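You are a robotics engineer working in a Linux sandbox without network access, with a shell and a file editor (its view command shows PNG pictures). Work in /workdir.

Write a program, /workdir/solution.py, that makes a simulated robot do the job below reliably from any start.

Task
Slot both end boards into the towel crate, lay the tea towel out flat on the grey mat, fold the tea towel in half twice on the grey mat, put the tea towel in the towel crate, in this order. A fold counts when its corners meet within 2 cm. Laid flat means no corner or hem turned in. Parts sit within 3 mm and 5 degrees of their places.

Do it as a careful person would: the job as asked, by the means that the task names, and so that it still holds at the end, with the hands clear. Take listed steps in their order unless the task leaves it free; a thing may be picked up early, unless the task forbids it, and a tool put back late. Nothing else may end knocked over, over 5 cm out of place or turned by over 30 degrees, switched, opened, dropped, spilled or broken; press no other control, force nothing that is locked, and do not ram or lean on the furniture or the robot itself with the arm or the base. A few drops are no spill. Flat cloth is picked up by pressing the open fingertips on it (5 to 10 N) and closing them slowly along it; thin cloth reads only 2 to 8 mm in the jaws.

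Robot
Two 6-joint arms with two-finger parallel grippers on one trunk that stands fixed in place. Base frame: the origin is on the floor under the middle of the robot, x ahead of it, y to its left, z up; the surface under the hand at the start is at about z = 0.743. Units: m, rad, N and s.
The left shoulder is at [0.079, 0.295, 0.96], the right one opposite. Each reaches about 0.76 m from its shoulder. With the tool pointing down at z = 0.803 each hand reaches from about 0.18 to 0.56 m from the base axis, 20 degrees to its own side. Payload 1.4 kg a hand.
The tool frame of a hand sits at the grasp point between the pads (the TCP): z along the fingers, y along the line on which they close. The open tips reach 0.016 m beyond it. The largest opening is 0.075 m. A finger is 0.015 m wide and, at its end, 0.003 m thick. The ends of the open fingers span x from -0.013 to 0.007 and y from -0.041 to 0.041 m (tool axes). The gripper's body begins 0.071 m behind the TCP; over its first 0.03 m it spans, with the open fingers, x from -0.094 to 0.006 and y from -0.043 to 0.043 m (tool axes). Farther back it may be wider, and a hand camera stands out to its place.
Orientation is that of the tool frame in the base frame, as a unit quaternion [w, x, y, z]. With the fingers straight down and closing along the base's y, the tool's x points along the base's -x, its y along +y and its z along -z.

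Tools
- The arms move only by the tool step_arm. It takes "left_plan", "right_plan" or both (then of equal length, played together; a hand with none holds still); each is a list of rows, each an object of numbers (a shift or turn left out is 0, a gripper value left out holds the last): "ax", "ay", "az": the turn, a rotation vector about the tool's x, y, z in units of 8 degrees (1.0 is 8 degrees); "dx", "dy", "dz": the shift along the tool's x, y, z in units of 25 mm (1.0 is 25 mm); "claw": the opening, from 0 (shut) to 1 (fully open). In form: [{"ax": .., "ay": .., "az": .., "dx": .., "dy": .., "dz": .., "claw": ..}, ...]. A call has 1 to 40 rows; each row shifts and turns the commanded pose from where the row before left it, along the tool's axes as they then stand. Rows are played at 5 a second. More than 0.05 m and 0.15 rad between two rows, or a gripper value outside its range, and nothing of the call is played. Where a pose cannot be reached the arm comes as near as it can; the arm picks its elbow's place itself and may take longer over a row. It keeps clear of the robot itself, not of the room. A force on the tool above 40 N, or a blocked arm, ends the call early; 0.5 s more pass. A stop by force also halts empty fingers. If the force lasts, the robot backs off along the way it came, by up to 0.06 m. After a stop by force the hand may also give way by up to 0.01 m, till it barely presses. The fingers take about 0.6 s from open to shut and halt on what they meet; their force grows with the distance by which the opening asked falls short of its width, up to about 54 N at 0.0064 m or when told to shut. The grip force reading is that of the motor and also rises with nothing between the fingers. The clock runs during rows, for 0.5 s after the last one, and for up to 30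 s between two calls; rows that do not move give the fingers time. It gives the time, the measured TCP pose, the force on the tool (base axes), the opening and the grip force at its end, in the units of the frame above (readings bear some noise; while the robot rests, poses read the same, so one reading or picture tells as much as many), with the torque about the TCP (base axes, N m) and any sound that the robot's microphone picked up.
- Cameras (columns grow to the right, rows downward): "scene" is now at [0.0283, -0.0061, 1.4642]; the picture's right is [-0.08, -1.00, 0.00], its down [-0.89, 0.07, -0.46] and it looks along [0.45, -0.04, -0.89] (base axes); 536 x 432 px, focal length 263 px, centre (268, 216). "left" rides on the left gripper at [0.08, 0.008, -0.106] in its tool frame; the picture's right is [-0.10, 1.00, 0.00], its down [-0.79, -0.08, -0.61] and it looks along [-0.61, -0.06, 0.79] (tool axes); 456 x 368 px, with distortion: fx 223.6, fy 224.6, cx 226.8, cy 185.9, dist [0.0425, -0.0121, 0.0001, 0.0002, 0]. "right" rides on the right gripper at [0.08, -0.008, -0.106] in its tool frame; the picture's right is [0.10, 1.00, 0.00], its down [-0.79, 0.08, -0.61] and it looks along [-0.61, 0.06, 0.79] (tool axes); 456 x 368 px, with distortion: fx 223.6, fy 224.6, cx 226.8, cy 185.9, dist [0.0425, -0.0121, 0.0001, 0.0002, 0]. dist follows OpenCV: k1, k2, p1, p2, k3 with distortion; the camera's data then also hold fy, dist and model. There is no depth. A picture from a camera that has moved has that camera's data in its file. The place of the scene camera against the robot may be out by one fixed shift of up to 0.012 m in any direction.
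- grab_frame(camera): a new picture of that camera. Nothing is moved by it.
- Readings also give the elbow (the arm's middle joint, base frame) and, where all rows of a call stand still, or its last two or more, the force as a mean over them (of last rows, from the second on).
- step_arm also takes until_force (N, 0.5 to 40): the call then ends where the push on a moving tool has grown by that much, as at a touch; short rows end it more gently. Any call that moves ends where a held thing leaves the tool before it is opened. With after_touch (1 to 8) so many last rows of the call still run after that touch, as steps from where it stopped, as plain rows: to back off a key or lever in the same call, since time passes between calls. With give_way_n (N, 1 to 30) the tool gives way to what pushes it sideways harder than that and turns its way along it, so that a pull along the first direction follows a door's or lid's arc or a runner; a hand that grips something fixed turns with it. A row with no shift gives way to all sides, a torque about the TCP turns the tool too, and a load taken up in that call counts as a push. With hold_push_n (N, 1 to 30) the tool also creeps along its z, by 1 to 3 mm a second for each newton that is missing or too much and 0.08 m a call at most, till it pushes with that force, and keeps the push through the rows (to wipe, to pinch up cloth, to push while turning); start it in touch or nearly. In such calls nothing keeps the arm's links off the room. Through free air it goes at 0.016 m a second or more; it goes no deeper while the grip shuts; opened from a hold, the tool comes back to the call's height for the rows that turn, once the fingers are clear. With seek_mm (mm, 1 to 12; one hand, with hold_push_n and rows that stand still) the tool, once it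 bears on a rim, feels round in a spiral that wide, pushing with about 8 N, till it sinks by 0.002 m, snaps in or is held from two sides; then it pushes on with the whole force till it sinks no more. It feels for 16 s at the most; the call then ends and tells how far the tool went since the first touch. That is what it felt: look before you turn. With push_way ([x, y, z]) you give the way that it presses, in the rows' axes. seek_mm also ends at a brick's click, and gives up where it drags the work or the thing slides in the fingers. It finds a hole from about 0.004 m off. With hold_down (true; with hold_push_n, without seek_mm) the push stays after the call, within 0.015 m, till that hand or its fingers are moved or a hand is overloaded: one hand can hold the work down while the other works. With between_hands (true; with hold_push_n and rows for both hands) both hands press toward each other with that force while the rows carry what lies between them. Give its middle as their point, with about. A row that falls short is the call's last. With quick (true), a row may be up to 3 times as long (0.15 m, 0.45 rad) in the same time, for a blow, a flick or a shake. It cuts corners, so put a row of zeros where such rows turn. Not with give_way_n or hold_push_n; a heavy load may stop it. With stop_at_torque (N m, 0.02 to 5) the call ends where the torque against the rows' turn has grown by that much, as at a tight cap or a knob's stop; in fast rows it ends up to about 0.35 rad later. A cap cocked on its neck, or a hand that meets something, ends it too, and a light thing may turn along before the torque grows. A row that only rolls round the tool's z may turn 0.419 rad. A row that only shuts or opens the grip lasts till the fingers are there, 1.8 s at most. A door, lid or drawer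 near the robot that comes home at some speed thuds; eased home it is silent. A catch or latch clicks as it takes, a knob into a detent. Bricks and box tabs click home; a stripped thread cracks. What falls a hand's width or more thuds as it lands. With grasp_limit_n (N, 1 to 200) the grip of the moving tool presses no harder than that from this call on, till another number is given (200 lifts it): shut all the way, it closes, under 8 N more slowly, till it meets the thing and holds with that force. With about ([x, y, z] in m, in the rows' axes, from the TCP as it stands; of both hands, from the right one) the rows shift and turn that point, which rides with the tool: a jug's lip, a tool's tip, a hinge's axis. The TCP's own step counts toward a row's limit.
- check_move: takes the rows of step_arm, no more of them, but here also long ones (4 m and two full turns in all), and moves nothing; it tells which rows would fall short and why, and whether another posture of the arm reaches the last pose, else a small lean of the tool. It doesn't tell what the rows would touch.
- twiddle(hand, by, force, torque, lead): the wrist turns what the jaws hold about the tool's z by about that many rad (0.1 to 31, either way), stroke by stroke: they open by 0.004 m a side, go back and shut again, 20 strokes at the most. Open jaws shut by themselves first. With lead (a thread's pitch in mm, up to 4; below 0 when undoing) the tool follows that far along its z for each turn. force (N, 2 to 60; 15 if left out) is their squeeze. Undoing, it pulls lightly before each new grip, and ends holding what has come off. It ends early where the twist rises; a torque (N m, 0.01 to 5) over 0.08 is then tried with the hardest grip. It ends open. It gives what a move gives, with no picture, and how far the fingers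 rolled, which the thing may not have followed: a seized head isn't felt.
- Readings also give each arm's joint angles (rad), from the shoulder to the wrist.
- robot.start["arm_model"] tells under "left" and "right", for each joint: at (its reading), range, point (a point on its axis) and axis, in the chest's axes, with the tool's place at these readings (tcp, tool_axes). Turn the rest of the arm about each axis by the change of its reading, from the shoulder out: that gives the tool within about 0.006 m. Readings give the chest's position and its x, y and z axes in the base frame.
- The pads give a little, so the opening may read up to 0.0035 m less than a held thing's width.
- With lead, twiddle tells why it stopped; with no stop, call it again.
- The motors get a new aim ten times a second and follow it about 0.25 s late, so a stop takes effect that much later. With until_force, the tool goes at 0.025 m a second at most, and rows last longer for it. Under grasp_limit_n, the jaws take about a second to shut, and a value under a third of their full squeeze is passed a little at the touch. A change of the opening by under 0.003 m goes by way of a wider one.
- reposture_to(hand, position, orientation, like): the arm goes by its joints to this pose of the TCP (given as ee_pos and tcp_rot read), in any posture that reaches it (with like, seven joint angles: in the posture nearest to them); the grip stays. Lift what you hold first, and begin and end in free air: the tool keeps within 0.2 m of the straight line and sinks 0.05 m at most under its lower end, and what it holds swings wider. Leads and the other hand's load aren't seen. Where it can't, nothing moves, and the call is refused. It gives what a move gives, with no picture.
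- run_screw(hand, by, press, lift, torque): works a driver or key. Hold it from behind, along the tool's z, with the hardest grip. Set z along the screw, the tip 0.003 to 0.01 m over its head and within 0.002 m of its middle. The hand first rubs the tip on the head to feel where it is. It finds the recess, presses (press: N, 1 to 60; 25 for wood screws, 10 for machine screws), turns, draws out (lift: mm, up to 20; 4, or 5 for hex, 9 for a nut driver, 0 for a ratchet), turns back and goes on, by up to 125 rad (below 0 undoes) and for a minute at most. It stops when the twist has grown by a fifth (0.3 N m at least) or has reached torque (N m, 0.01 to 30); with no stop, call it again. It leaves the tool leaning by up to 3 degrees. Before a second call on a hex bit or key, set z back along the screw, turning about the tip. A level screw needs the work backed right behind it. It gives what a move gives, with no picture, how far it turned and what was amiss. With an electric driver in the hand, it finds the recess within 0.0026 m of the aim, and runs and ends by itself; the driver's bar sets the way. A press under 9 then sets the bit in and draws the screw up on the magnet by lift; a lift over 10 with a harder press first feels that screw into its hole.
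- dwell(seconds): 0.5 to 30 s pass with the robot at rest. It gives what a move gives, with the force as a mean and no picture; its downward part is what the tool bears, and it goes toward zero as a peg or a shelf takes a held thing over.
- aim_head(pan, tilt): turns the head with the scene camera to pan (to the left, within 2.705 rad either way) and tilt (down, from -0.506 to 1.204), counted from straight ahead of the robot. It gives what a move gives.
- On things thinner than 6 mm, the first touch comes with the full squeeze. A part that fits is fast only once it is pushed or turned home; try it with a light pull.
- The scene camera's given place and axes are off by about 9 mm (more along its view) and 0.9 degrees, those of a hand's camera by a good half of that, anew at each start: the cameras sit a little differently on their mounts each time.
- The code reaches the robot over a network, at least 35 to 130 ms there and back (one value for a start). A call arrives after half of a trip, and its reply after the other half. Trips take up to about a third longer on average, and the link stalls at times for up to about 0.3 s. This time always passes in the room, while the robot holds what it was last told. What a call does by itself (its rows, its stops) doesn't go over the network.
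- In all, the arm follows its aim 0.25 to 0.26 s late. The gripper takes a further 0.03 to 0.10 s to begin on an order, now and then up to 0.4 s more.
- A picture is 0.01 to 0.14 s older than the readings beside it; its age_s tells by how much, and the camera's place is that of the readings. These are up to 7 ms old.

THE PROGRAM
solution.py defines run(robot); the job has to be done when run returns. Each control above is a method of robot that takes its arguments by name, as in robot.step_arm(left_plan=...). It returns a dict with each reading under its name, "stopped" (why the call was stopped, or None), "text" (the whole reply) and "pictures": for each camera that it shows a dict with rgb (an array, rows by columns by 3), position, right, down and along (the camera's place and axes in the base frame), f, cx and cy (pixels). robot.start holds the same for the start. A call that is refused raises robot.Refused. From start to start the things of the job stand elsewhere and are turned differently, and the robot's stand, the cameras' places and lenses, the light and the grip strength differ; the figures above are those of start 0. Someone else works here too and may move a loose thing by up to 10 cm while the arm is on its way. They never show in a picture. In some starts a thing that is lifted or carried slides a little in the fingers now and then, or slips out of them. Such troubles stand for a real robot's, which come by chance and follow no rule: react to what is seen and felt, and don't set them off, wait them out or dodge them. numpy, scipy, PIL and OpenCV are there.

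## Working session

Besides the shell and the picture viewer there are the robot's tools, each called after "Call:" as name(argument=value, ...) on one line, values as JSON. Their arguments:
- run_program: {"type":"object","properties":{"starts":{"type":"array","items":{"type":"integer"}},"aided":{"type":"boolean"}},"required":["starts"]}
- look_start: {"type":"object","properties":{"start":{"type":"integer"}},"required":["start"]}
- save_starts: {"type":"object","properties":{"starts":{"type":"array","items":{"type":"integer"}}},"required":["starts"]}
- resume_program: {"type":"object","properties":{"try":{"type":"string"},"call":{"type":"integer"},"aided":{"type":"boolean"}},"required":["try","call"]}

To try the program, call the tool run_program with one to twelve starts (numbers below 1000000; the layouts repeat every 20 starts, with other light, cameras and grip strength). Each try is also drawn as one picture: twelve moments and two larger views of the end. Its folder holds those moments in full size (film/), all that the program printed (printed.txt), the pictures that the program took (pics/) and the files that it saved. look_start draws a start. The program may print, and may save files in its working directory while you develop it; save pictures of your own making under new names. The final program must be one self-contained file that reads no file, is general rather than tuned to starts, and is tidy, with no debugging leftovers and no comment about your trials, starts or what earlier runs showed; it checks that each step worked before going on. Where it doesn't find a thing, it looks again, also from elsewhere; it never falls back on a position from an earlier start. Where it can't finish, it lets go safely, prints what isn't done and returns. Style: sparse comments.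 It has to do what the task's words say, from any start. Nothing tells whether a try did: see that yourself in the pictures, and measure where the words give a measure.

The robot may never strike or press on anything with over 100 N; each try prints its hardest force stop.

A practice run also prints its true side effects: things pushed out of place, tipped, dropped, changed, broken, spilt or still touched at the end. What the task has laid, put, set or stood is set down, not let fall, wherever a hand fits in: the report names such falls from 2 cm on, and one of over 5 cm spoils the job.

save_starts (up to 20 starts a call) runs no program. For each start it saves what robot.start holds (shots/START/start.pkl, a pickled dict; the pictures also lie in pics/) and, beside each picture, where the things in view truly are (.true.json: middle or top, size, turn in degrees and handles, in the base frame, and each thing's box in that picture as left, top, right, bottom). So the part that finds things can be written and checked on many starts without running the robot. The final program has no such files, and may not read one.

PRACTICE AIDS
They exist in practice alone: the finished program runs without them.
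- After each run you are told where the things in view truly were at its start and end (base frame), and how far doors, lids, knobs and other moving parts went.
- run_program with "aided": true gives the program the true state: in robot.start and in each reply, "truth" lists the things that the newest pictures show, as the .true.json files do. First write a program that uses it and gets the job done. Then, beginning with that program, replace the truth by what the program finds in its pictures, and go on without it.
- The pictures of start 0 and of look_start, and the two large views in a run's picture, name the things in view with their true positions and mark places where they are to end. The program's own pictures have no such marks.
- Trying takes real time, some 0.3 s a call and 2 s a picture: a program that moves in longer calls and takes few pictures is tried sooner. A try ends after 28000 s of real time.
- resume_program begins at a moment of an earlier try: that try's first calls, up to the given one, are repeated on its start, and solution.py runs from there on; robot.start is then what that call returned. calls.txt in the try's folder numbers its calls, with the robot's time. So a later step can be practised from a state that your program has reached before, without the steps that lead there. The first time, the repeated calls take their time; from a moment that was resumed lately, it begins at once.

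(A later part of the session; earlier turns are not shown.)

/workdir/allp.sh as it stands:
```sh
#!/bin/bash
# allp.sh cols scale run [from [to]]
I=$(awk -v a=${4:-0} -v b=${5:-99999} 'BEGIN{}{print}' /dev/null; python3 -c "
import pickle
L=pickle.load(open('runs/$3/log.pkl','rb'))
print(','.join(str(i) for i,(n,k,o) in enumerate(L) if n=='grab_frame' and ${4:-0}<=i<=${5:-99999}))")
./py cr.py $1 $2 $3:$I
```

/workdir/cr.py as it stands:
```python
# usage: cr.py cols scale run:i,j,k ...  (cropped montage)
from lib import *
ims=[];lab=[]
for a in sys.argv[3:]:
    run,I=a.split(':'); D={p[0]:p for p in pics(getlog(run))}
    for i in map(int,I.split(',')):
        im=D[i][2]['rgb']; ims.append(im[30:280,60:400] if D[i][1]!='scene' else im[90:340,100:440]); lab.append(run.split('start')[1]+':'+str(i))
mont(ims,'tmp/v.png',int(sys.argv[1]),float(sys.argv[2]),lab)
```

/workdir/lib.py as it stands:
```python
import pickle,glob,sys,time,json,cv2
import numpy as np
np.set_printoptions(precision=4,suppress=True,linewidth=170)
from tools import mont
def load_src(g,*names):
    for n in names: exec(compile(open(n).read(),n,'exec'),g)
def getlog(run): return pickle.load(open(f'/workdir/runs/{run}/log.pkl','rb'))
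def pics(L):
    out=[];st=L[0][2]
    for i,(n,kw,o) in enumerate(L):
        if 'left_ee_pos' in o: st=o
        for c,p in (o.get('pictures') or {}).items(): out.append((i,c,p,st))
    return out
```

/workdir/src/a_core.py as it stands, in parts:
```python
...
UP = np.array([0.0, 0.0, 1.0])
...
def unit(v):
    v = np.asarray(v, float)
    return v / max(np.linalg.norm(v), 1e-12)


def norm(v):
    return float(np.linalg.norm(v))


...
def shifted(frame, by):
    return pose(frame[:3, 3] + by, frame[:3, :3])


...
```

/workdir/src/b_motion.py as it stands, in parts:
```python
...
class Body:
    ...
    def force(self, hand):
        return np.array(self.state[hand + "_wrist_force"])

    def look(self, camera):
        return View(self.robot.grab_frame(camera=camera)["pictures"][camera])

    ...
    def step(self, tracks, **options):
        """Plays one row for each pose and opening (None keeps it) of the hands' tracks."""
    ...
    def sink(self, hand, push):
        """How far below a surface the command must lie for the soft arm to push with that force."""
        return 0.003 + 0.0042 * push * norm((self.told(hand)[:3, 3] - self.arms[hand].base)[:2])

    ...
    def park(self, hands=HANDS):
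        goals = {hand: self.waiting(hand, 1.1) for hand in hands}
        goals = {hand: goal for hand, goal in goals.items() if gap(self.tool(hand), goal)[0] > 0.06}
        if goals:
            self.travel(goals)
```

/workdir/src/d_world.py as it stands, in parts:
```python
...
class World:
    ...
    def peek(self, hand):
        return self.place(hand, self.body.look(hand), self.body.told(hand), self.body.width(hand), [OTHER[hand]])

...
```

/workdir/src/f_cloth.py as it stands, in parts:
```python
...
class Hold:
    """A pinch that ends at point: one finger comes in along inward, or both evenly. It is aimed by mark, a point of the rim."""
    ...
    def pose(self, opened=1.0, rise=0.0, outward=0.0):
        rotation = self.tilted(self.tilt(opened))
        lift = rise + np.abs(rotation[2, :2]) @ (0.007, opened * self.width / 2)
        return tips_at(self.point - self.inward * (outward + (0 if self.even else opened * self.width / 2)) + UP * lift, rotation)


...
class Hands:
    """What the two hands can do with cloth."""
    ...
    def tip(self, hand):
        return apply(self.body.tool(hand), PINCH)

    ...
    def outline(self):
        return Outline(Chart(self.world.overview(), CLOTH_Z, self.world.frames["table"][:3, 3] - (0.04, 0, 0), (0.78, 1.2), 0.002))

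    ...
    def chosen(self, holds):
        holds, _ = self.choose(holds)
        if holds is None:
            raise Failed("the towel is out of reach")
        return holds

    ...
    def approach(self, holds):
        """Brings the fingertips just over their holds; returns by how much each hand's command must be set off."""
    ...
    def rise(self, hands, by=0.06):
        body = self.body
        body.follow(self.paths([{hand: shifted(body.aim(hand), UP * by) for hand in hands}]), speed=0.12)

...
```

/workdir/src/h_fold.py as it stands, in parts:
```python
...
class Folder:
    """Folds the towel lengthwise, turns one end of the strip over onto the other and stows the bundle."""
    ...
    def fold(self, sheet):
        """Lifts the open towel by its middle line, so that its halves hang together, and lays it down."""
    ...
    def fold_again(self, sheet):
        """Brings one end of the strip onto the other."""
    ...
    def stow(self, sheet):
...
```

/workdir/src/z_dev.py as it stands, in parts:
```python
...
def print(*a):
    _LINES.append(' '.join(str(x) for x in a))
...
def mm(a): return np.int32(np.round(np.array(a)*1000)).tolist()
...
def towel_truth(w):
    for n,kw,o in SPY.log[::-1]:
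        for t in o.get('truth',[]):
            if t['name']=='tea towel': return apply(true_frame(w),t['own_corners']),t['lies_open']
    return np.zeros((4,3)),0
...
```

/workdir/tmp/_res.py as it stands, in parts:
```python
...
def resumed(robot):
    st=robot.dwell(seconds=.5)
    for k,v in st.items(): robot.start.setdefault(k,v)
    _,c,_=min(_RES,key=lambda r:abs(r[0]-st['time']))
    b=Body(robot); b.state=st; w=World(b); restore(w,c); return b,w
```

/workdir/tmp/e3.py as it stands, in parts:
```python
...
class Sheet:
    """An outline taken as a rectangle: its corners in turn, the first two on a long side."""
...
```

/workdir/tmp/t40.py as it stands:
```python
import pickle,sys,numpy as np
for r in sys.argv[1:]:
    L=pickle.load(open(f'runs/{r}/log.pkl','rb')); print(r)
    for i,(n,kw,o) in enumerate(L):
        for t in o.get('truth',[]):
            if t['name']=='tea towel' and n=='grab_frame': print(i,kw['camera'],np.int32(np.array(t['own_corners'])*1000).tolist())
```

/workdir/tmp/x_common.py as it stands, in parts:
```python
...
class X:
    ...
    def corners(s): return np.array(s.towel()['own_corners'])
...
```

View /workdir/tmp/v.png

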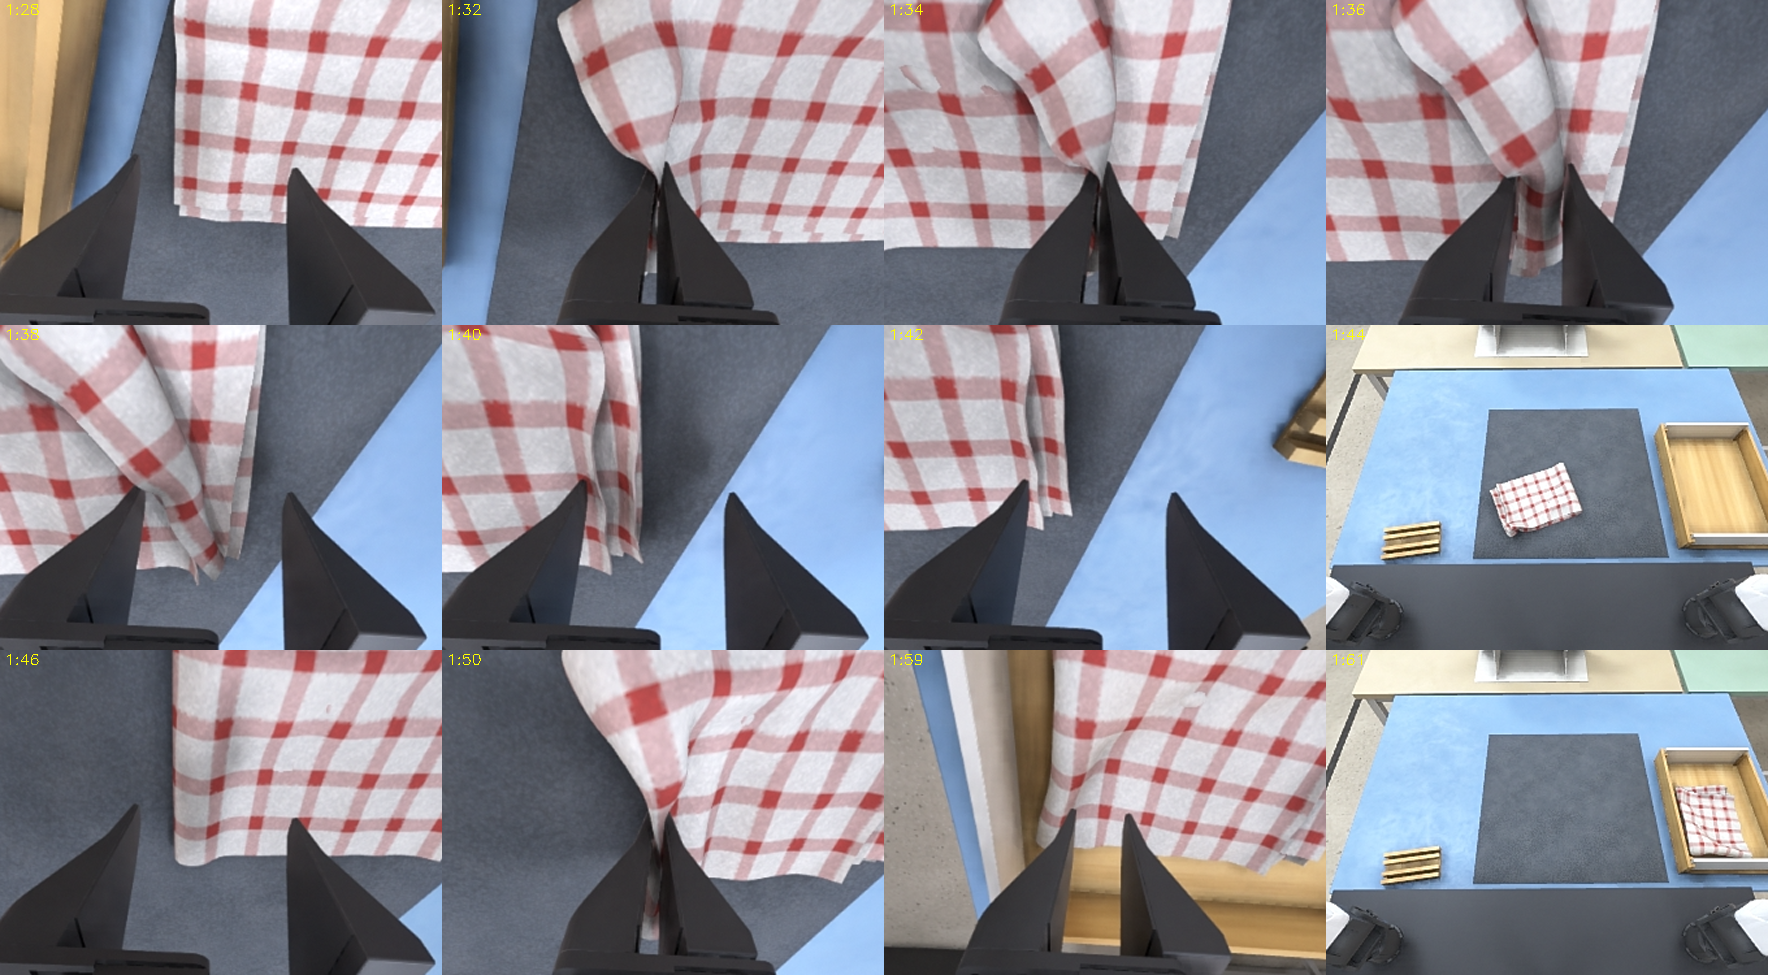

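```bash
cd /workdir && cat src/d_world.py | sed -n 1,310p
```

```text
# ---------------------------------------------------------------- the things of the job

TABLE_Z, MAT_Z = 0.74, 0.743
MAT = 0.49
TABLE = np.array([1.2, 0.7])
CRATE = np.array([0.358, 0.252, 0.06])
PLANK = 0.008
SLOT_X = 0.165
BOARD = np.array([0.234, 0.008, 0.066])
BOARDS = ("first board", "second board")
REST = np.array([0.14, 0.08, 0.02])
TOWEL = np.array([0.45, 0.30])
BALL = np.array([unit(way) for way in itertools.product((-1, 0, 1), repeat=3)])


def furniture():
    boxes = [Box("table", "table", (0, 0, -0.001), (*TABLE, 0.002)),
             Box("mat", "mat", (0, 0, 0.0015), (MAT, MAT, 0.003)),
             Box("crate", "wood", (0, 0, PLANK / 2), (*CRATE[:2], PLANK)),
             Box("rest", "wood", (0, 0, REST[2] / 2), REST),
             *(Box(part, "board", (0, 0, 0), BOARD) for part in BOARDS)]
    for side in (-1, 1):
        boxes.append(Box("crate", "wood", (0, side * (CRATE[1] - PLANK) / 2, CRATE[2] / 2), (CRATE[0], PLANK, CRATE[2])))
        for x in (-SLOT_X - 0.0088, -SLOT_X + 0.0088, SLOT_X - 0.0088, SLOT_X + 0.0088):
            centre = (x, side * (CRATE[1] / 2 - 1.5 * PLANK), (CRATE[2] + PLANK) / 2)
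            boxes.append(Box("crate", "wood", centre, (0.0075, PLANK, CRATE[2] - PLANK), fine=True))
    return boxes


def finger_ends(width):
    return np.array([[0.007, side * (width / 2 + 0.0015), 0.0135] for side in (-1, 1)])


def hand_outline(width):
    """Points along the outer edges of the fingers, the gripper's body and the camera, in the tool frame."""
    tip, half = (0, 0.003, TIP), np.array([0, width / 2, 0])
    lines = [np.linspace(half + tip + np.array([x, 0, 0]), half + root, 12)
             for x, root in ((0.007, (0, 0.032, -0.056)), (-0.008, (-0.08, 0.012, -0.056)), (0, (-0.04, 0.03, -0.056)))]
    lines += [np.linspace((-0.094, 0, -0.071), (-0.094, 0.045, -0.071), 5), np.linspace((0.1, 0.022, -0.09), (0.115, 0.022, -0.115), 4)]
    points = np.vstack(lines)
    return np.vstack([points, points * (1, -1, 1)])


def gripper_mask(view, mount, width):
    """Where the hand's own fingers and body show in its camera."""
    mask = np.zeros(view.rgb.shape[:2], np.uint8)
    shapes = [[(x, y, z) for x, z in ((-0.004, -0.055), (-0.07, -0.055), (-0.02, -0.14)) for y in (-0.07, 0.07)]]
    for side in (-1, 1):
        outline = [(0.006, 0, TIP), (0.006, 0.004, TIP), (-0.013, 0, TIP), (-0.001, 0.019, -0.02), (-0.004, 0.032, -0.056),
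                   (-0.004, 0, -0.056), (-0.08, 0, -0.056)]
        shapes.append([(x, side * (width / 2 + y), z) for x, y, z in outline])
    for shape in shapes:
        cv2.fillConvexPoly(mask, cv2.convexHull(np.int32(view.project(np.array(shape), mount).round())), 1)
    return cv2.dilate(mask, np.ones((3, 3)))


def find_fingertips(views, mount, width):
    """Pixels of both fingertips: the fingers are what stays dark in all pictures of a hand's camera."""
    brightest = np.max([view.smooth.max(2) for view in views], axis=0)
    tips = []
    for column, row in np.int32(views[0].project(finger_ends(width), mount)):
        window = brightest[row - 40:row + 60, column - 45:column + 45]
        finger, ground = np.percentile(window[-20:], 15), np.percentile(window[15:50], 25)
        fine = cv2.resize(window, None, fx=4, fy=4, interpolation=cv2.INTER_LINEAR)
        labels, count = ndimage.label(fine < (finger + ground) / 2)
        if count == 0 or ground < finger + 25:
            return None
        rows, columns = np.nonzero(labels == np.bincount(labels[-80:].ravel(), minlength=2)[1:].argmax() + 1)
        end = rows < rows.min() + 12
        tips.append((np.array([columns[end].mean(), rows.min()]) + 0.5) / 4 - 0.5 + (column - 45, row - 40))
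    return np.array(tips)


def largest(mask):
    labels, count = ndimage.label(mask)
    return labels == np.bincount(labels.ravel())[1:].argmax() + 1 if count else np.zeros(mask.shape, bool)


def disc(radius):
    return cv2.getStructuringElement(cv2.MORPH_ELLIPSE, (2 * int(radius) + 1,) * 2)


def morph(mask, operation, radius):
    return cv2.morphologyEx(mask.astype(np.uint8), operation, disc(radius)) > 0


def hull(mask):
    return cv2.fillConvexPoly(np.zeros(mask.shape, np.uint8), cv2.convexHull(cv2.findNonZero(mask.astype(np.uint8))), 1) > 0


def wooden(rgb):
    return (rgb[..., 1] > 1.25 * rgb[..., 2]) & (rgb[..., 0] > 50)


def reddish(rgb):
    return (rgb[..., 0] > 1.17 * rgb[..., 1] + 5) & (rgb[..., 1] < 1.17 * rgb[..., 2])


class Chart:
    """A picture redrawn as seen from straight above; rows run along x and columns along y."""

    def __init__(self, view, z, centre, size, step):
        self.z, self.step = z, step
        self.origin = np.asarray(centre)[:2] - np.asarray(size) / 2
        cells = np.stack(np.indices(np.int32(np.broadcast_to(size, 2) / step)), -1)
        self.points = self.point(cells)
        self.pixels = view.project(self.points).clip(-9, 9999)
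        self.rgb = sample(view.smooth, self.pixels)
        self.seen = sample(view.hidden, self.pixels, cv2.BORDER_CONSTANT, 1) == 0

    def point(self, cells):
        xy = self.origin + self.step * np.asarray(cells, float)
        return np.concatenate([xy, np.full_like(xy[..., :1], self.z)], -1)

    def cell(self, points):
        return (np.asarray(points)[..., :2] - self.origin) / self.step

    def frame(self, mask, area, spread=1.8):
        """The frame of the rectangle round a region of about that area, its x along the longer side."""
        if not 1 / spread < mask.sum() * self.step ** 2 / area < spread:
            return None
        corners = cv2.boxPoints(cv2.minAreaRect(np.float32(self.points[mask][:, :2])))
        side = max(np.diff(corners[:3], axis=0), key=norm)
        return pose(at(corners.mean(0), TABLE_Z), turn(UP * wrap(heading(side), np.pi)))


class World:
    """Where the things are, and pictures whose cameras have been placed against them."""

    SLIDING = np.array([1, 1, 0, 0, 0, 4.0])

    def __init__(self, body):
        self.body = body
        self.boxes = furniture()
        self.frames = {}
        self.head = np.eye(4)
        self.mount = {}

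    def refine(self, view, loose, reaches, sway=np.zeros((6, 6)), fixed=(), mount=np.eye(4)):
        """Fits loose parts (with the spread of each freedom) and the camera (with the root of its covariance)."""
        carrier = view.pose @ inverse(mount)

        def arrange(values):
            frames = dict(self.frames)
            for part, by in zip(loose, values[6:].reshape(-1, 6)):
                by = by * loose[part]
                frames[part] = frames[part] @ pose(by[:3], turn(by[3:]))
            return frames, nudged(carrier, sway @ values[:6]) @ mount

        boxes = [box for box in self.boxes if box.part in self.frames]
        values, doubt, matches = align(view, boxes, arrange, 6 + 6 * len(loose), (*loose, *fixed), reaches)
        return Fit(*arrange(values), sway @ values[:6], sway @ doubt[:6, :6] @ sway.T, matches)

    def survey(self):
        """Finds the table, the mat and the crate, and sets the scene camera right against them."""
        self.body.park()
        for pan, tilt in ((0.0, 1.1), (-0.2, 1.0), (0.2, 1.0), (0.0, 1.2)):
            self.body.state = self.body.robot.aim_head(pan=pan, tilt=tilt)
            if self.find_furniture(self.body.look("scene")):
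                return
        raise Failed("the mat and the crate are not to be seen")

    def find_furniture(self, view):
        rgb = Chart(view, TABLE_Z, (0.55, 0), (0.9, 1.6), 0.004).rgb + 4
        blueness = np.log(rgb[..., 2] / rgb[..., 0])
        blue = largest(morph((blueness > np.percentile(blueness, 90) - 0.14) & (rgb[..., 2] > 100), cv2.MORPH_OPEN, 1))
        if not blue.any():
            return False
        view.smooth *= np.float32(COLOURS["table"] / np.median(rgb[blue] - 4, axis=0))
        chart = Chart(view, TABLE_Z, (0.55, 0), (0.9, 1.6), 0.004)
        table = hull(blue)
        dark = largest(morph(table & (chart.rgb.max(2) < 135) & ~wooden(chart.rgb), cv2.MORPH_OPEN, 2))
        found = {"table": chart.frame(table, TABLE.prod()), "mat": chart.frame(dark, MAT ** 2)}
        if any(frame is None for frame in found.values()):
            return False
        self.frames.update(found)
        if not self.find_wood(view):
            return False
        loose = dict.fromkeys(("table", "mat", "crate"), 0.03 * self.SLIDING)
        fit = self.refine(view, loose, (14, 7, 3, 2), np.diag([0.008] * 3 + [0.012] * 3))
        self.frames, self.head = fit.frames, inverse(view.told) @ fit.camera
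        return min(fit.share("mat"), fit.share("crate")) > 0.4

    def find_wood(self, view):
        """Roughly places the crate and the board rest: the two wooden things on the table."""
        high, low = (Chart(view, TABLE_Z + z, (0.55, 0), (0.9, 1.6), 0.004) for z in (0.035, 0.012))
        on_table = self.within("table", low.points, TABLE / 2 + 0.008)
        crate = high.frame(largest(morph(wooden(high.rgb) & on_table, cv2.MORPH_OPEN, 4)), CRATE[:2].prod())
        if crate is None:
            return False
        self.frames["crate"] = crate
        rest = wooden(low.rgb) & self.within("table", low.points, TABLE / 2 - 0.015) & ~self.within("crate", low.points, CRATE[:2] / 2 + 0.07)
        rest = largest(morph(morph(rest, cv2.MORPH_OPEN, 1), cv2.MORPH_CLOSE, 6))
        rest = low.frame(rest, 0.7 * REST[:2].prod(), spread=2.5)
        if rest is not None:
            self.frames["rest"] = rest
        return True

    def find_crate(self, view):
        if self.find_wood(view):
            fit = self.refine(view, {"crate": 0.03 * self.SLIDING}, (10, 5, 3, 2))
            self.frames = fit.frames
            if fit.share("crate") > 0.3:
                return
        raise Failed("the crate is not to be seen")

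    def cover_arms(self, view, hands):
        for hand in hands:
            for *centre, radius in self.body.arms[hand].balls(self.body.tool(hand), self.body.width(hand)):
                ring = centre + 1.1 * radius * BALL
                if apply(inverse(view.pose), ring)[:, 2].min() > 0.01:
                    cv2.fillConvexPoly(view.hidden, cv2.convexHull(np.int32(view.project(ring).clip(-3000, 3000))), 1)

    def off_things(self, tool, width):
        """How far a hand stays from the walls of the crate and from the boards."""
        points = apply(tool, hand_outline(width))
        gaps = []
        for box in self.boxes:
            if box.part in self.frames and box.half[2] > 0.005 and not box.fine:
                beyond = np.abs(apply(inverse(self.frames[box.part]), points) - box.centre) - box.half
                gaps.append((np.linalg.norm(np.maximum(beyond, 0), axis=1) + np.minimum(beyond.max(1), 0)).min())
        return min(gaps)

    def within(self, part, points, half):
        return (np.abs(apply(inverse(self.frames[part]), points)[..., :2]) < half).all(-1)

    def balance(self, view):
        """Takes the colour cast out of a picture by the mat and the table in it."""
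        pixels = np.stack(np.meshgrid(*(np.arange(2, n, 6) for n in view.rgb.shape[1::-1])), -1).reshape(-1, 2)
        pixels = pixels[view.hidden[pixels[:, 1], pixels[:, 0]] == 0]
        points = view.on_level(pixels, TABLE_Z)
        expected = np.where(self.within("mat", points, MAT / 2)[:, None], COLOURS["mat"], COLOURS["table"])
        gains = np.log(expected / (view.smooth[pixels[:, 1], pixels[:, 0]] + 1))[self.within("table", points, TABLE / 2)]
        gain = np.zeros(3)
        for radius in (0.4, 0.2, 0.12):
            near = np.abs(gains - gain).max(1, initial=0) < radius
            if near.sum() > 30:
                gain = np.median(gains[near], axis=0)
        view.smooth *= np.float32(np.exp(gain))

    def overview(self):
        view = self.body.look("scene")
        view.pose = view.told @ self.head
        self.cover_arms(view, HANDS)
        self.balance(view)
        return view

    def peek(self, hand):
        return self.place(hand, self.body.look(hand), self.body.told(hand), self.body.width(hand), [OTHER[hand]])

    def place(self, hand, view, told, width, others=()):
        """Finds where a hand's camera was from the furniture it shows, and lets the arm learn from that."""
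        drift, mount = self.body.drift[hand], self.mount[hand]
        view.pose = drift.true(told) @ mount
        view.hidden = gripper_mask(view, mount, width)
        self.cover_arms(view, others)
        self.balance(view)
        uncovered = view.hidden
        view.hidden = uncovered | morph(reddish(view.smooth), cv2.MORPH_DILATE, 14)
        fit = self.refine(view, {"crate": 0.002 * self.SLIDING}, (22, 11, 5, 3, 2)[2 * drift.settled:],
                          np.linalg.cholesky(drift.covariance(told)), ("mat", "table"), mount)
        view.hidden = uncovered
        view.agreement = fit.share()
        if fit.count() > 50 and fit.share() > 0.45:
            drift.learn(told, fit.change, fit.doubt)
            view.pose = fit.camera
        return view

    def calibrate(self):
        """Shows each hand's camera the mat from several postures."""
        body, shots = self.body, {hand: [] for hand in HANDS}
        stances = [(0.33, 0.30, 0.97, -0.2, 0.0), (0.50, 0.27, 0.92, -1.3, 0.2), (0.42, 0.17, 0.92, 0.8, 0.0),
                   (0.36, 0.19, 0.92, -1.6, 0.1), (0.50, 0.17, 0.92, -0.2, 0.3), (0.48, 0.44, 0.92, 0.0, 0.0), (0.36, 0.44, 0.92, 0.2, 0.0)]
        for number, (x, y, z, yaw, lean) in enumerate(stances):
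            body.travel({hand: body.in_reach(hand, pose((x, SIDE[hand] * y, z), downward(SIDE[hand] * yaw, lean, -0.6 * SIDE[hand])))
                         for hand in HANDS}, width=OPENING)
            for hand in HANDS:
                shots[hand].append((body.look(hand), body.told(hand), body.width(hand)))
            if number >= 5 and all([self.find_mount(hand, shots[hand]) for hand in HANDS]):
                break
        for hand in HANDS:
            self.find_drift(hand, shots[hand])

    def find_drift(self, hand, shots):
        """Fits the pictures in turn, from other guesses for the wrist's error till they agree well."""
        body, trials = self.body, []
        for number, wrist in enumerate(itertools.product((0.0, 0.06, -0.06), repeat=2)):
            body.drift[hand] = Drift(body.arms[hand], wrist)
            first = (number + 1) % len(shots)
            trials.append((np.mean([self.place(hand, *shot).agreement for shot in shots[first:] + shots[:first]]), body.drift[hand]))
            if trials[-1][0] > 0.72:
                break
        note('drift', hand, [round(float(t[0]), 2) for t in trials])
        body.drift[hand] = max(trials, key=lambda trial: trial[0])[1]
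        body.drift[hand].settled = True

    def find_mount(self, hand, shots):
        view, told, width = shots[0]
        mount = self.mount[hand] = inverse(told) @ view.told
        tips = find_fingertips([shot[0] for shot in shots], mount, width)
        if tips is None:
            return False
        spread = np.repeat([0.005, 0.008], 3)
        fit = optimize.least_squares(
            lambda v: np.r_[(view.project(finger_ends(width), nudged(mount, v * spread)) - tips).ravel() / 0.3, v], np.zeros(6))
        if fit.cost < 20:
            self.mount[hand] = nudged(mount, fit.x * spread)
        return fit.cost < 20
```

```bash
cd /workdir && cat > tmp/x11.py <<'EOF'

def run(robot):
    b,w=resumed(robot); H=Hands(w); F=Folder(H)
    def sheet(t):
        b.park(); sh=Sheet(H.outline()); c=towel_truth(w)[0]; u=unit(sh.corners[1].point-sh.corners[0].point); v=np.cross(UP,u); m=c.mean(0)-sh.centre
        print('!',SPY.n,t,'%.2f'%sh.share,mm(sh.lengths.T.ravel()),mm((c-c.mean(0))@np.array([u*np.sign(u@m),v*np.sign(v@m),UP]).T),'spread',mm(max(norm(p-q) for p in c for q in c))); return sh
    sh=sheet('start')
    F.fold(sh); sh=sheet('FOLD1')
    F.fold_again(sh); sh=sheet('FOLD2')
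    c=towel_truth(w)[0]; o=c.mean(0); u=unit(sh.corners[1].point-sh.corners[0].point); v=np.cross(UP,u); m=o-sh.centre; u=u*np.sign(u@m); v=v*np.sign(v@m)
    corner=min(sh.corners,key=lambda k:norm(k.point-o))
    hold=H.chosen({'left':[Hold(corner.point-u*.055-v*.05,v,.05,corner,even=True)]})['left']
    off=H.approach({'left':hold})['left']
    def show(t):
        b.look('left'); print('!',t,mm((H.tip('left')-hold.point)@np.array([u,v,UP]).T),np.round(b.force('left'),1).tolist(),mm((towel_truth(w)[0]-o)@np.array([u,v,UP]).T))
    show('above')
    low=.006-b.sink('left',2)
    b.step({'left':[(shifted(hold.pose(1,r),off),None) for r in (.012,.006,low,low)]}); show('down')
    for k in range(1,5):
        b.step({'left':[(shifted(hold.pose(1,low),off+u*.008*(k-s)),None) for s in (.5,0)]}); show(k*8)
    H.rise(['left'],.05); show('up')
    sh=sheet('STROKED')
    F.stow(sh); w.peek('right'); sheet('STOWED')
EOF
./mkres tmp/x11.py 018_start1:257 && echo ok
```

```text
ok
```

Call:
resume_program(try="018_start1", call=257, aided=true)

```text
start 1: the program ran to its end; ended at 616 s after 79 calls; force stops 0; side effects: none; picture: runs/038_start1/film.png
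truly, at the start (base frame, m): end board middle [0.223, 0.329, 0.778], turned -82.0 degrees; end board middle [0.273, 0.336, 0.778], turned -82.0 degrees; tea towel middle [0.498, 0.309, 0.759], its own corners [[0.451, 0.386, 0.741], [0.403, 0.274, 0.741], [0.595, 0.3, 0.741], [0.554, 0.376, 0.741]], 24% lying open; grey mat top [0.445, -0.07, 0.743], turned -90.0 degrees; towel crate top [0.405, -0.465, 0.748], turned -90.0 degrees; board rest middle [0.248, 0.332, 0.75], turned -82.0 degrees
truly, at the end (base frame, m): end board middle [0.234, -0.469, 0.781], turned 90.0 degrees; end board middle [0.564, -0.473, 0.781], turned -90.0 degrees; tea towel middle [0.406, -0.473, 0.764], its own corners [[0.455, -0.536, 0.784], [0.493, -0.528, 0.785], [0.559, -0.49, 0.757], [0.442, -0.552, 0.773]], 28% lying open; grey mat top [0.445, -0.07, 0.743], turned -90.0 degrees; towel crate top [0.4, -0.47, 0.748], turned -91.0 degrees; board rest middle [0.247, 0.332, 0.75], turned -82.0 degrees; towel crate middle [0.4, -0.47, 0.77], turned -91.0 degrees
! 2 start 1.03 [433, 439, 307, 310] [[-215, -155, -3], [-219, 153, 0], [216, 154, 0], [217, -153, 3]] spread 533
! 26 FOLD1 0.51 [426, 444, 153, 149] [[220, -5, 8], [213, -1, 2], [-221, -3, -4], [-212, 9, -4]] spread 441
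! 44 FOLD2 0.27 [217, 234, 175, 122] [[-4, 1, -2], [-21, 7, -3], [22, -9, -4], [3, 2, 10]] spread 46
! above [-1, -1, 20] [-0.7, 1.3, 2.3] [[-4, 1, -2], [-21, 7, -3], [22, -9, -4], [3, 2, 10]]
! down [-1, 0, 3] [-0.8, 0.4, 4.2] [[-4, 1, 1], [-21, 7, -3], [21, -9, -1], [2, 1, 13]]
! 8 [0, 1, 3] [0.6, -2.3, 3.0] [[-4, 1, 1], [-20, 7, -3], [22, -8, -3], [3, 2, 12]]
! 16 [2, 2, 3] [0.5, -2.5, 1.9] [[-4, 1, 1], [-20, 7, -3], [21, -9, -4], [3, 3, 13]]
! 24 [10, 3, 3] [0.4, -2.1, 3.1] [[-3, 1, -2], [-20, 7, -3], [24, -10, -4], [10, 4, 9]]
! 32 [19, 2, 3] [0.8, -3.4, 3.9] [[-3, 1, -3], [-20, 7, -3], [24, -10, -4], [19, 4, 8]]
! up [32, -4, 46] [-0.1, -0.6, -2.1] [[-3, 1, -4], [-21, 7, -4], [25, -10, -4], [20, 4, 5]]
! 62 STROKED 0.27 [226, 228, 172, 148] [[-8, 0, -2], [-26, 5, -2], [20, -9, -2], [15, 4, 7]] spread 49
! 79 STOWED 0.30 [278, 293, 110, 95] [[-33, 6, 9], [6, 2, 10], [75, -28, -18], [-48, 20, -2]] spread 133
wall 303 cpu 4
```

```bash
cd /workdir && ./py tmp/t40.py 038_start1 | tail -n +10 | cut -c1-120; grep '^\[' runs/038_start1/out.txt | cut -c1-160; ./allp.sh 5 1.1 038_start1 26
```

```text
21 left [[386, 134, 755], [392, 128, 750], [519, -288, 744], [528, -273, 744]]
22 right [[386, 134, 755], [392, 128, 750], [519, -288, 744], [528, -273, 744]]
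26 scene [[369, 132, 756], [375, 126, 750], [521, -282, 744], [529, -270, 744]]
28 right [[369, 132, 756], [375, 126, 750], [521, -282, 744], [529, -270, 744]]
32 right [[372, 122, 757], [383, 112, 746], [504, -246, 778], [510, -253, 772]]
34 right [[372, 121, 758], [383, 113, 747], [387, 72, 772], [396, 64, 765]]
36 right [[372, 121, 758], [383, 113, 747], [389, 77, 769], [394, 84, 772]]
38 right [[373, 126, 752], [384, 113, 745], [379, 101, 771], [382, 110, 768]]
40 right [[373, 127, 749], [384, 113, 744], [356, 148, 751], [375, 121, 772]]
42 right [[373, 127, 746], [384, 113, 745], [356, 149, 744], [372, 134, 758]]
44 scene [[373, 127, 746], [384, 113, 745], [356, 149, 744], [372, 134, 758]]
46 left [[373, 127, 746], [384, 113, 745], [356, 149, 744], [372, 134, 758]]
48 left [[373, 127, 746], [384, 113, 745], [356, 149, 744], [372, 134, 758]]
50 left [[373, 127, 749], [384, 113, 745], [357, 148, 747], [372, 133, 761]]
52 left [[373, 127, 749], [384, 114, 745], [357, 149, 745], [372, 134, 760]]
54 left [[373, 127, 749], [384, 114, 745], [357, 148, 744], [373, 134, 761]]
56 left [[373, 128, 746], [384, 114, 745], [355, 151, 744], [372, 141, 757]]
58 left [[373, 128, 745], [384, 114, 745], [355, 151, 744], [370, 150, 756]]
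60 left [[373, 128, 744], [384, 113, 744], [355, 152, 744], [369, 151, 753]]
62 scene [[373, 128, 744], [384, 113, 744], [355, 152, 744], [369, 151, 753]]
64 right [[373, 128, 744], [384, 113, 744], [355, 152, 744], [369, 151, 753]]
68 right [[373, 128, 744], [384, 114, 745], [356, 151, 744], [375, 140, 754]]
70 scene [[425, 47, 884], [328, 5, 771], [327, 107, 772], [437, 86, 910]]
73 scene [[641, -523, 880], [552, -527, 780], [701, -421, 791], [625, -534, 899]]
77 right [[455, -536, 784], [493, -528, 785], [559, -490, 757], [442, -552, 773]]
79 scene [[455, -536, 784], [493, -528, 785], [559, -490, 757], [442, -552, 773]]
[7 507s] pinch {'left': ([469, 151], -10, 0.045, 0.0, 'c0:105', 0.0024), 'right': ([388, -247], 169, 0.045, 0.0, 'c2:109', 0.0029)}
[12 511s] taut 0.0159 0.4077
[14 514s] hanging [[564, 202, 781], [559, 187, 778], [703, -215, 795], [689, -205, 781]] 0.15
[18 516s] skimmed [[447, 162, 757], [464, 165, 744], [592, -251, 746], [594, -237, 744]] 0.3
[21 518s] laid [[387, 142, 755], [393, 136, 750], [522, -279, 744], [531, -264, 744]] 0.49
[30 542s] pinch {'right': ([449, -232], 105, 0.07, 0.0, 'c3:63', 0.0032)}
[32 544s] scooped 421 0
[33 549s] goal [332, 71, 743] [328, 70, 764] 5
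[36 551s] release [[373, 129, 758], [384, 121, 747], [391, 85, 769], [395, 92, 772]] 0.25
[38 553s] release [[374, 134, 752], [385, 121, 745], [380, 109, 771], [383, 118, 768]] 0.25
[40 554s] release [[374, 135, 749], [385, 121, 744], [357, 156, 751], [376, 129, 772]] 0.27
[42 556s] release [[374, 135, 746], [385, 121, 745], [357, 157, 744], [373, 142, 758]] 0.27
[66 590s] pinch {'right': ([368, -14], 112, 0.07, 0.0, 'c1:193', 0.0067)}
[68 591s] scooped 419 0
[70 594s] lifted [[427, 55, 884], [330, 13, 771], [328, 115, 772], [438, 94, 910]] 0.11
[73 601s] hanging [[645, -514, 880], [556, -518, 780], [704, -412, 791], [629, -525, 899]] 0.12
```

View /workdir/tmp/v.png

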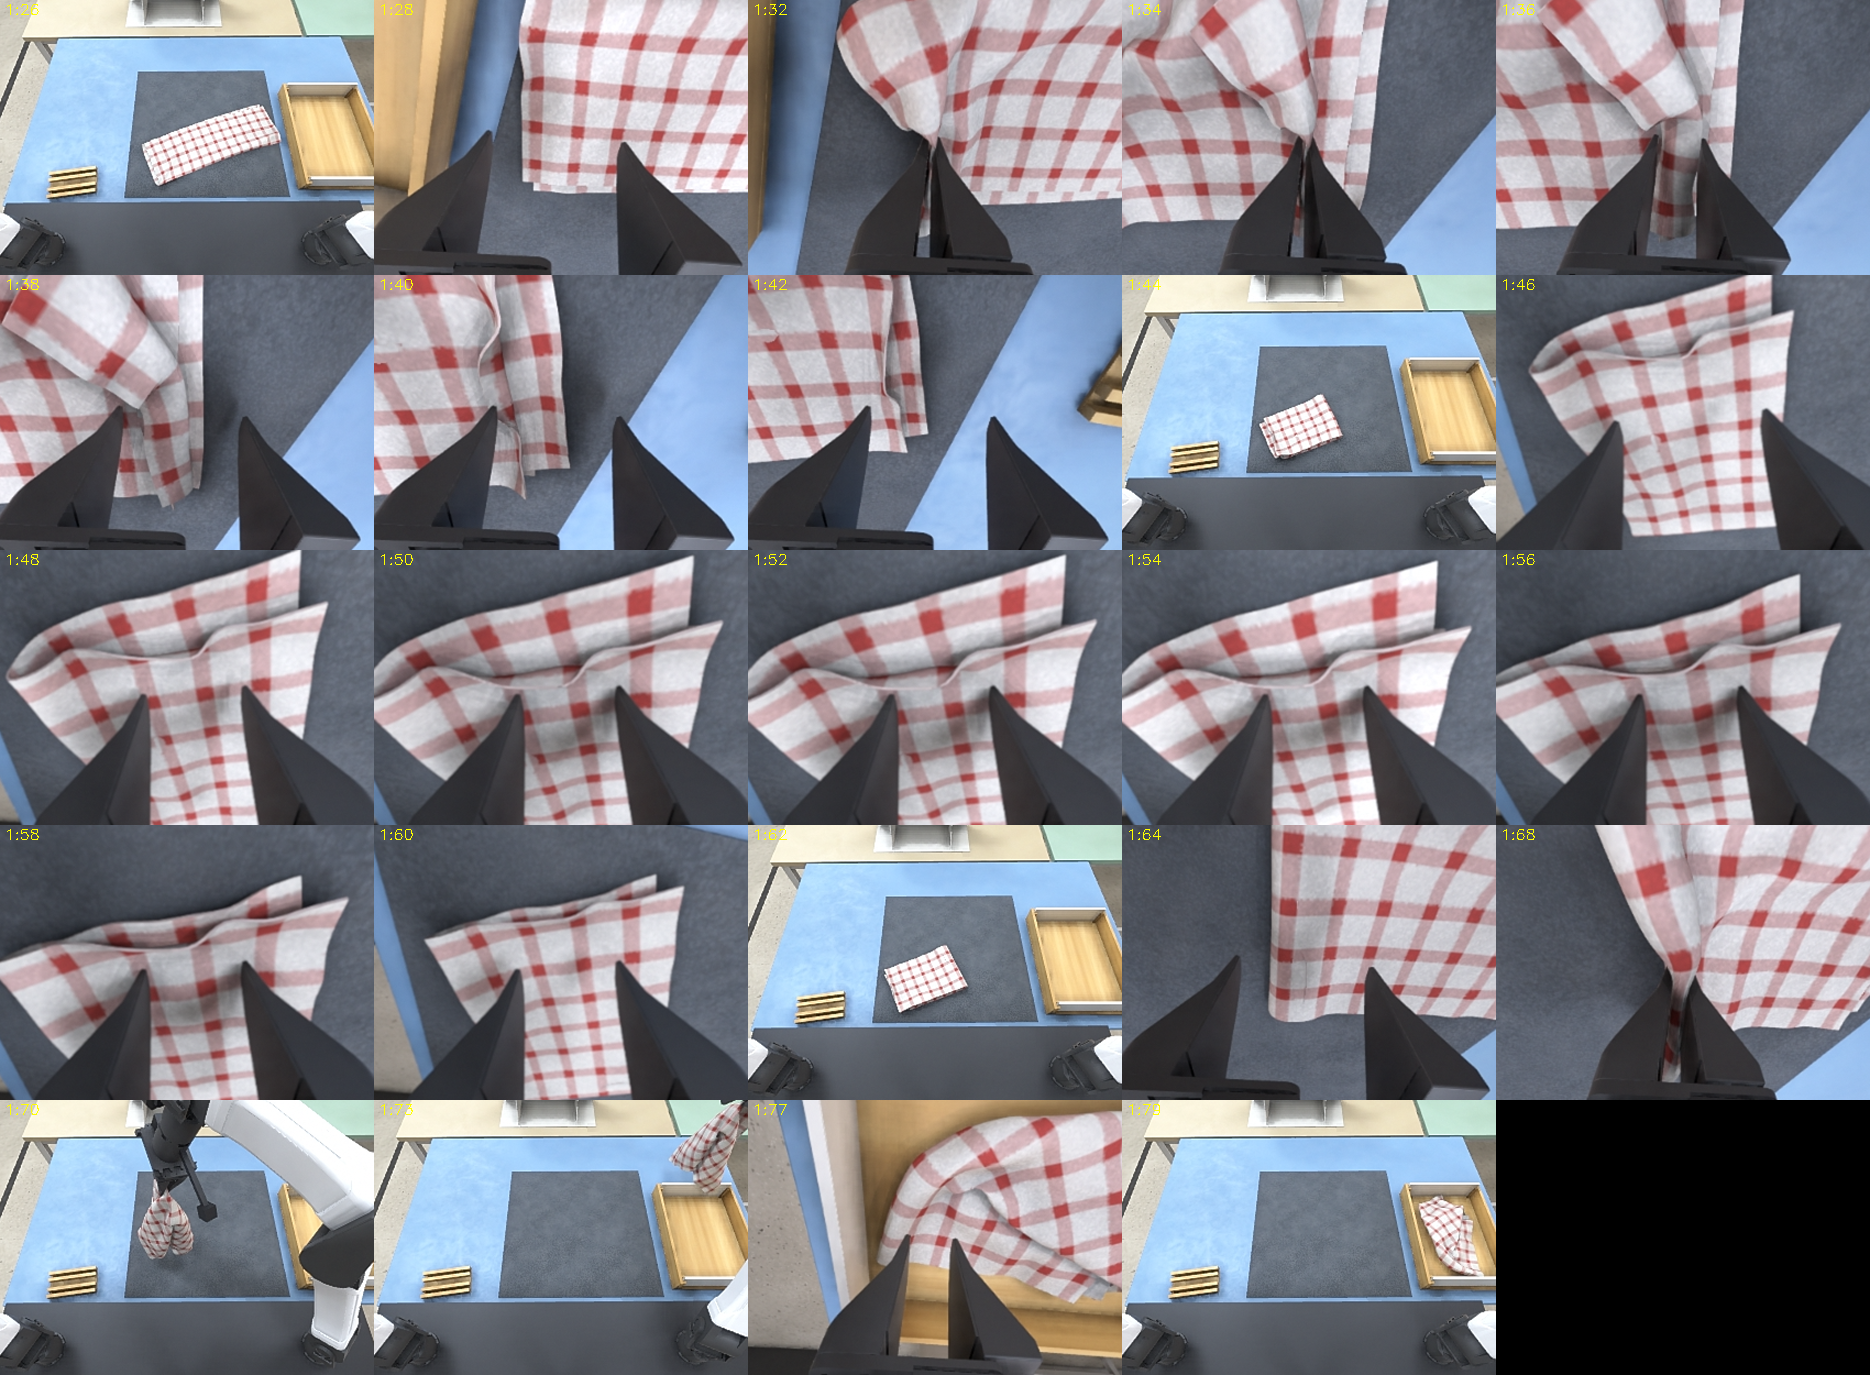

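```bash
cd /workdir && cat calls.py; python3 calls.py 038_start1 64 78 | cut -c1-200; python3 calls.py 037_start1 46 60 | cut -c1-200; grep -h "STOWED\|FOLD2" runs/0[23]*/out.txt | cut -c1-150
```

```text
# usage: calls.py run from to
from lib import *
L=getlog(sys.argv[1])
for i in range(int(sys.argv[2]),int(sys.argv[3])+1):
    n,kw,o=L[i]
    if n=='grab_frame': print(i,kw['camera']); continue
    H=[h for h in('left','right') if h+'_plan' in kw]
    print(i,o['time'],*[f"{h[0]}{len(kw[h+'_plan'])} {np.int32(np.round(np.array(o[h+'_ee_pos'])*1000)).tolist()} w{o[h+'_grip_width']} g{o[h+'_grip_force']} F{np.int32(o[h+'_wrist_force']).tolist()}" for h in H],(o['stopped'] or '')[:70],[f'{k}:{str(o[k])[:110]}' for k in o if 'reach' in k or 'sound' in k] or '')
64 right
65 585.5 r3 [381, -61, 785] w0.0697 g0.0 F[1, 0, 0]  
66 590.1 r20 [369, -36, 775] w0.0067 g45.7 F[0, -1, -3]  
67 591.0 r2 [370, -38, 792] w0.0067 g45.6 F[5, 4, -2]  
68 right
69 594.4 r13 [340, 28, 1065] w0.0066 g44.6 F[4, 4, 3]  
70 scene
71 599.1 r20 [400, -460, 1072] w0.0067 g45.3 F[-4, 3, -5]  
72 601.0 r6 [606, -466, 1068] w0.0021 g20.2 F[-8, 4, -5]  
73 scene
74 605.7 r20 [300, -465, 790] w0.0021 g20.8 F[2, -2, 0]  
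75 613.1 r10 [296, -463, 796] w0.0244 g0.0 F[-1, 0, -3]  
76 614.0 r2 [296, -463, 840] w0.0244 g0.0 F[1, -1, -2]  
77 right
78 616.1 r6 [197, -559, 977] w0.0244 g0.0 F[3, -5, 1]  
46 right
47 558.1 r3 [405, -61, 785] w0.0701 g0.0 F[0, 0, 0]  
48 563.2 r20 [393, -32, 776] w0.0051 g59.9 F[0, 0, 0]  
49 564.2 r2 [395, -36, 790] w0.0051 g60.4 F[-3, -2, -1]  
50 right
51 567.8 r13 [373, 28, 1065] w0.0051 g60.1 F[-7, -6, -7]  
52 scene
53 572.3 r19 [398, -461, 1068] w0.005 g59.8 F[-6, 4, -6]  
54 574.1 r6 [604, -467, 1063] w0.005 g60.0 F[-8, 3, -4]  
55 scene
56 578.8 r20 [302, -464, 785] w0.005 g60.3 F[-3, 3, 0]  
57 582.1 r10 [296, -462, 792] w0.024 g0.0 F[2, -2, -3]  
58 583.1 r2 [296, -462, 837] w0.024 g0.1 F[0, 0, -2]  
59 right
60 585.1 r6 [196, -557, 970] w0.024 g0.0 F[-2, 5, -2]  
! 19 FOLD2 0.35 [131, 251, 214, 197] [[8, 49], [28, 76], [19, -112], [-55, -12]] spread 188
! 44 FOLD2 0.24 [183, 228, 139, 142] [[-13, -44], [-18, 17], [-1, 24], [31, 2]] spread 70
! 61 STOWED 0.30 [200, 245, 138, 177] [[-2, -1], [-7, 16], [-21, -13], [31, -3]] spread 55
! 46 FOLD2 0.28 [221, 205, 143, 184] [[-20, 12], [7, -39], [8, 18], [4, 9]] spread 58
! 63 STOWED 0.29 [200, 232, 182, 141] [[-38, 4], [26, -33], [14, 14], [-2, 15]] spread 74
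! 44 FOLD2 0.29 [214, 221, 180, 172] [[2, 14], [0, -18], [0, -9], [-1, 14]] spread 32
! 43 FOLD2 0.29 [216, 213, 173, 173] [[-7, -43], [11, 17], [5, 37], [-9, -11]] spread 81
! 36 FOLD2 0.30 [216, 270, 176, 161] [[48, 10, 4], [56, -20, -3], [46, 3, 3], [-150, 8, -5]] spread 208
! 49 FOLD2 0.25 [213, 213, 148, 163] [[2, -1, -5], [-9, -10, -13], [6, 8, 6], [1, 4, 13]] spread 31
! 31 FOLD2 0.25 [195, 233, 147, 145] [[-5, -13, -4], [0, 16, -8], [-9, 21, 10], [13, -24, 4]] spread 50
! 49 FOLD2 0.29 [201, 223, 166, 189] [[-9, 12, 0], [8, -24, -10], [-18, -3, 10], [19, 16, 2]] spread 44
! 44 FOLD2 0.26 [204, 225, 162, 141] [[4, -3, -1], [-4, 2, -6], [11, -5, 2], [-11, 6, 4]] spread 25
! 61 STOWED 0.27 [210, 236, 137, 161] [[8, -4, 3], [-5, 7, -11], [17, -10, 3], [-20, 7, 4]] spread 40
! 44 FOLD2 0.27 [217, 234, 175, 122] [[-4, 1, -2], [-21, 7, -3], [22, -9, -4], [3, 2, 10]] spread 46
! 79 STOWED 0.30 [278, 293, 110, 95] [[-33, 6, 9], [6, 2, 10], [75, -28, -18], [-48, 20, -2]] spread 133
```

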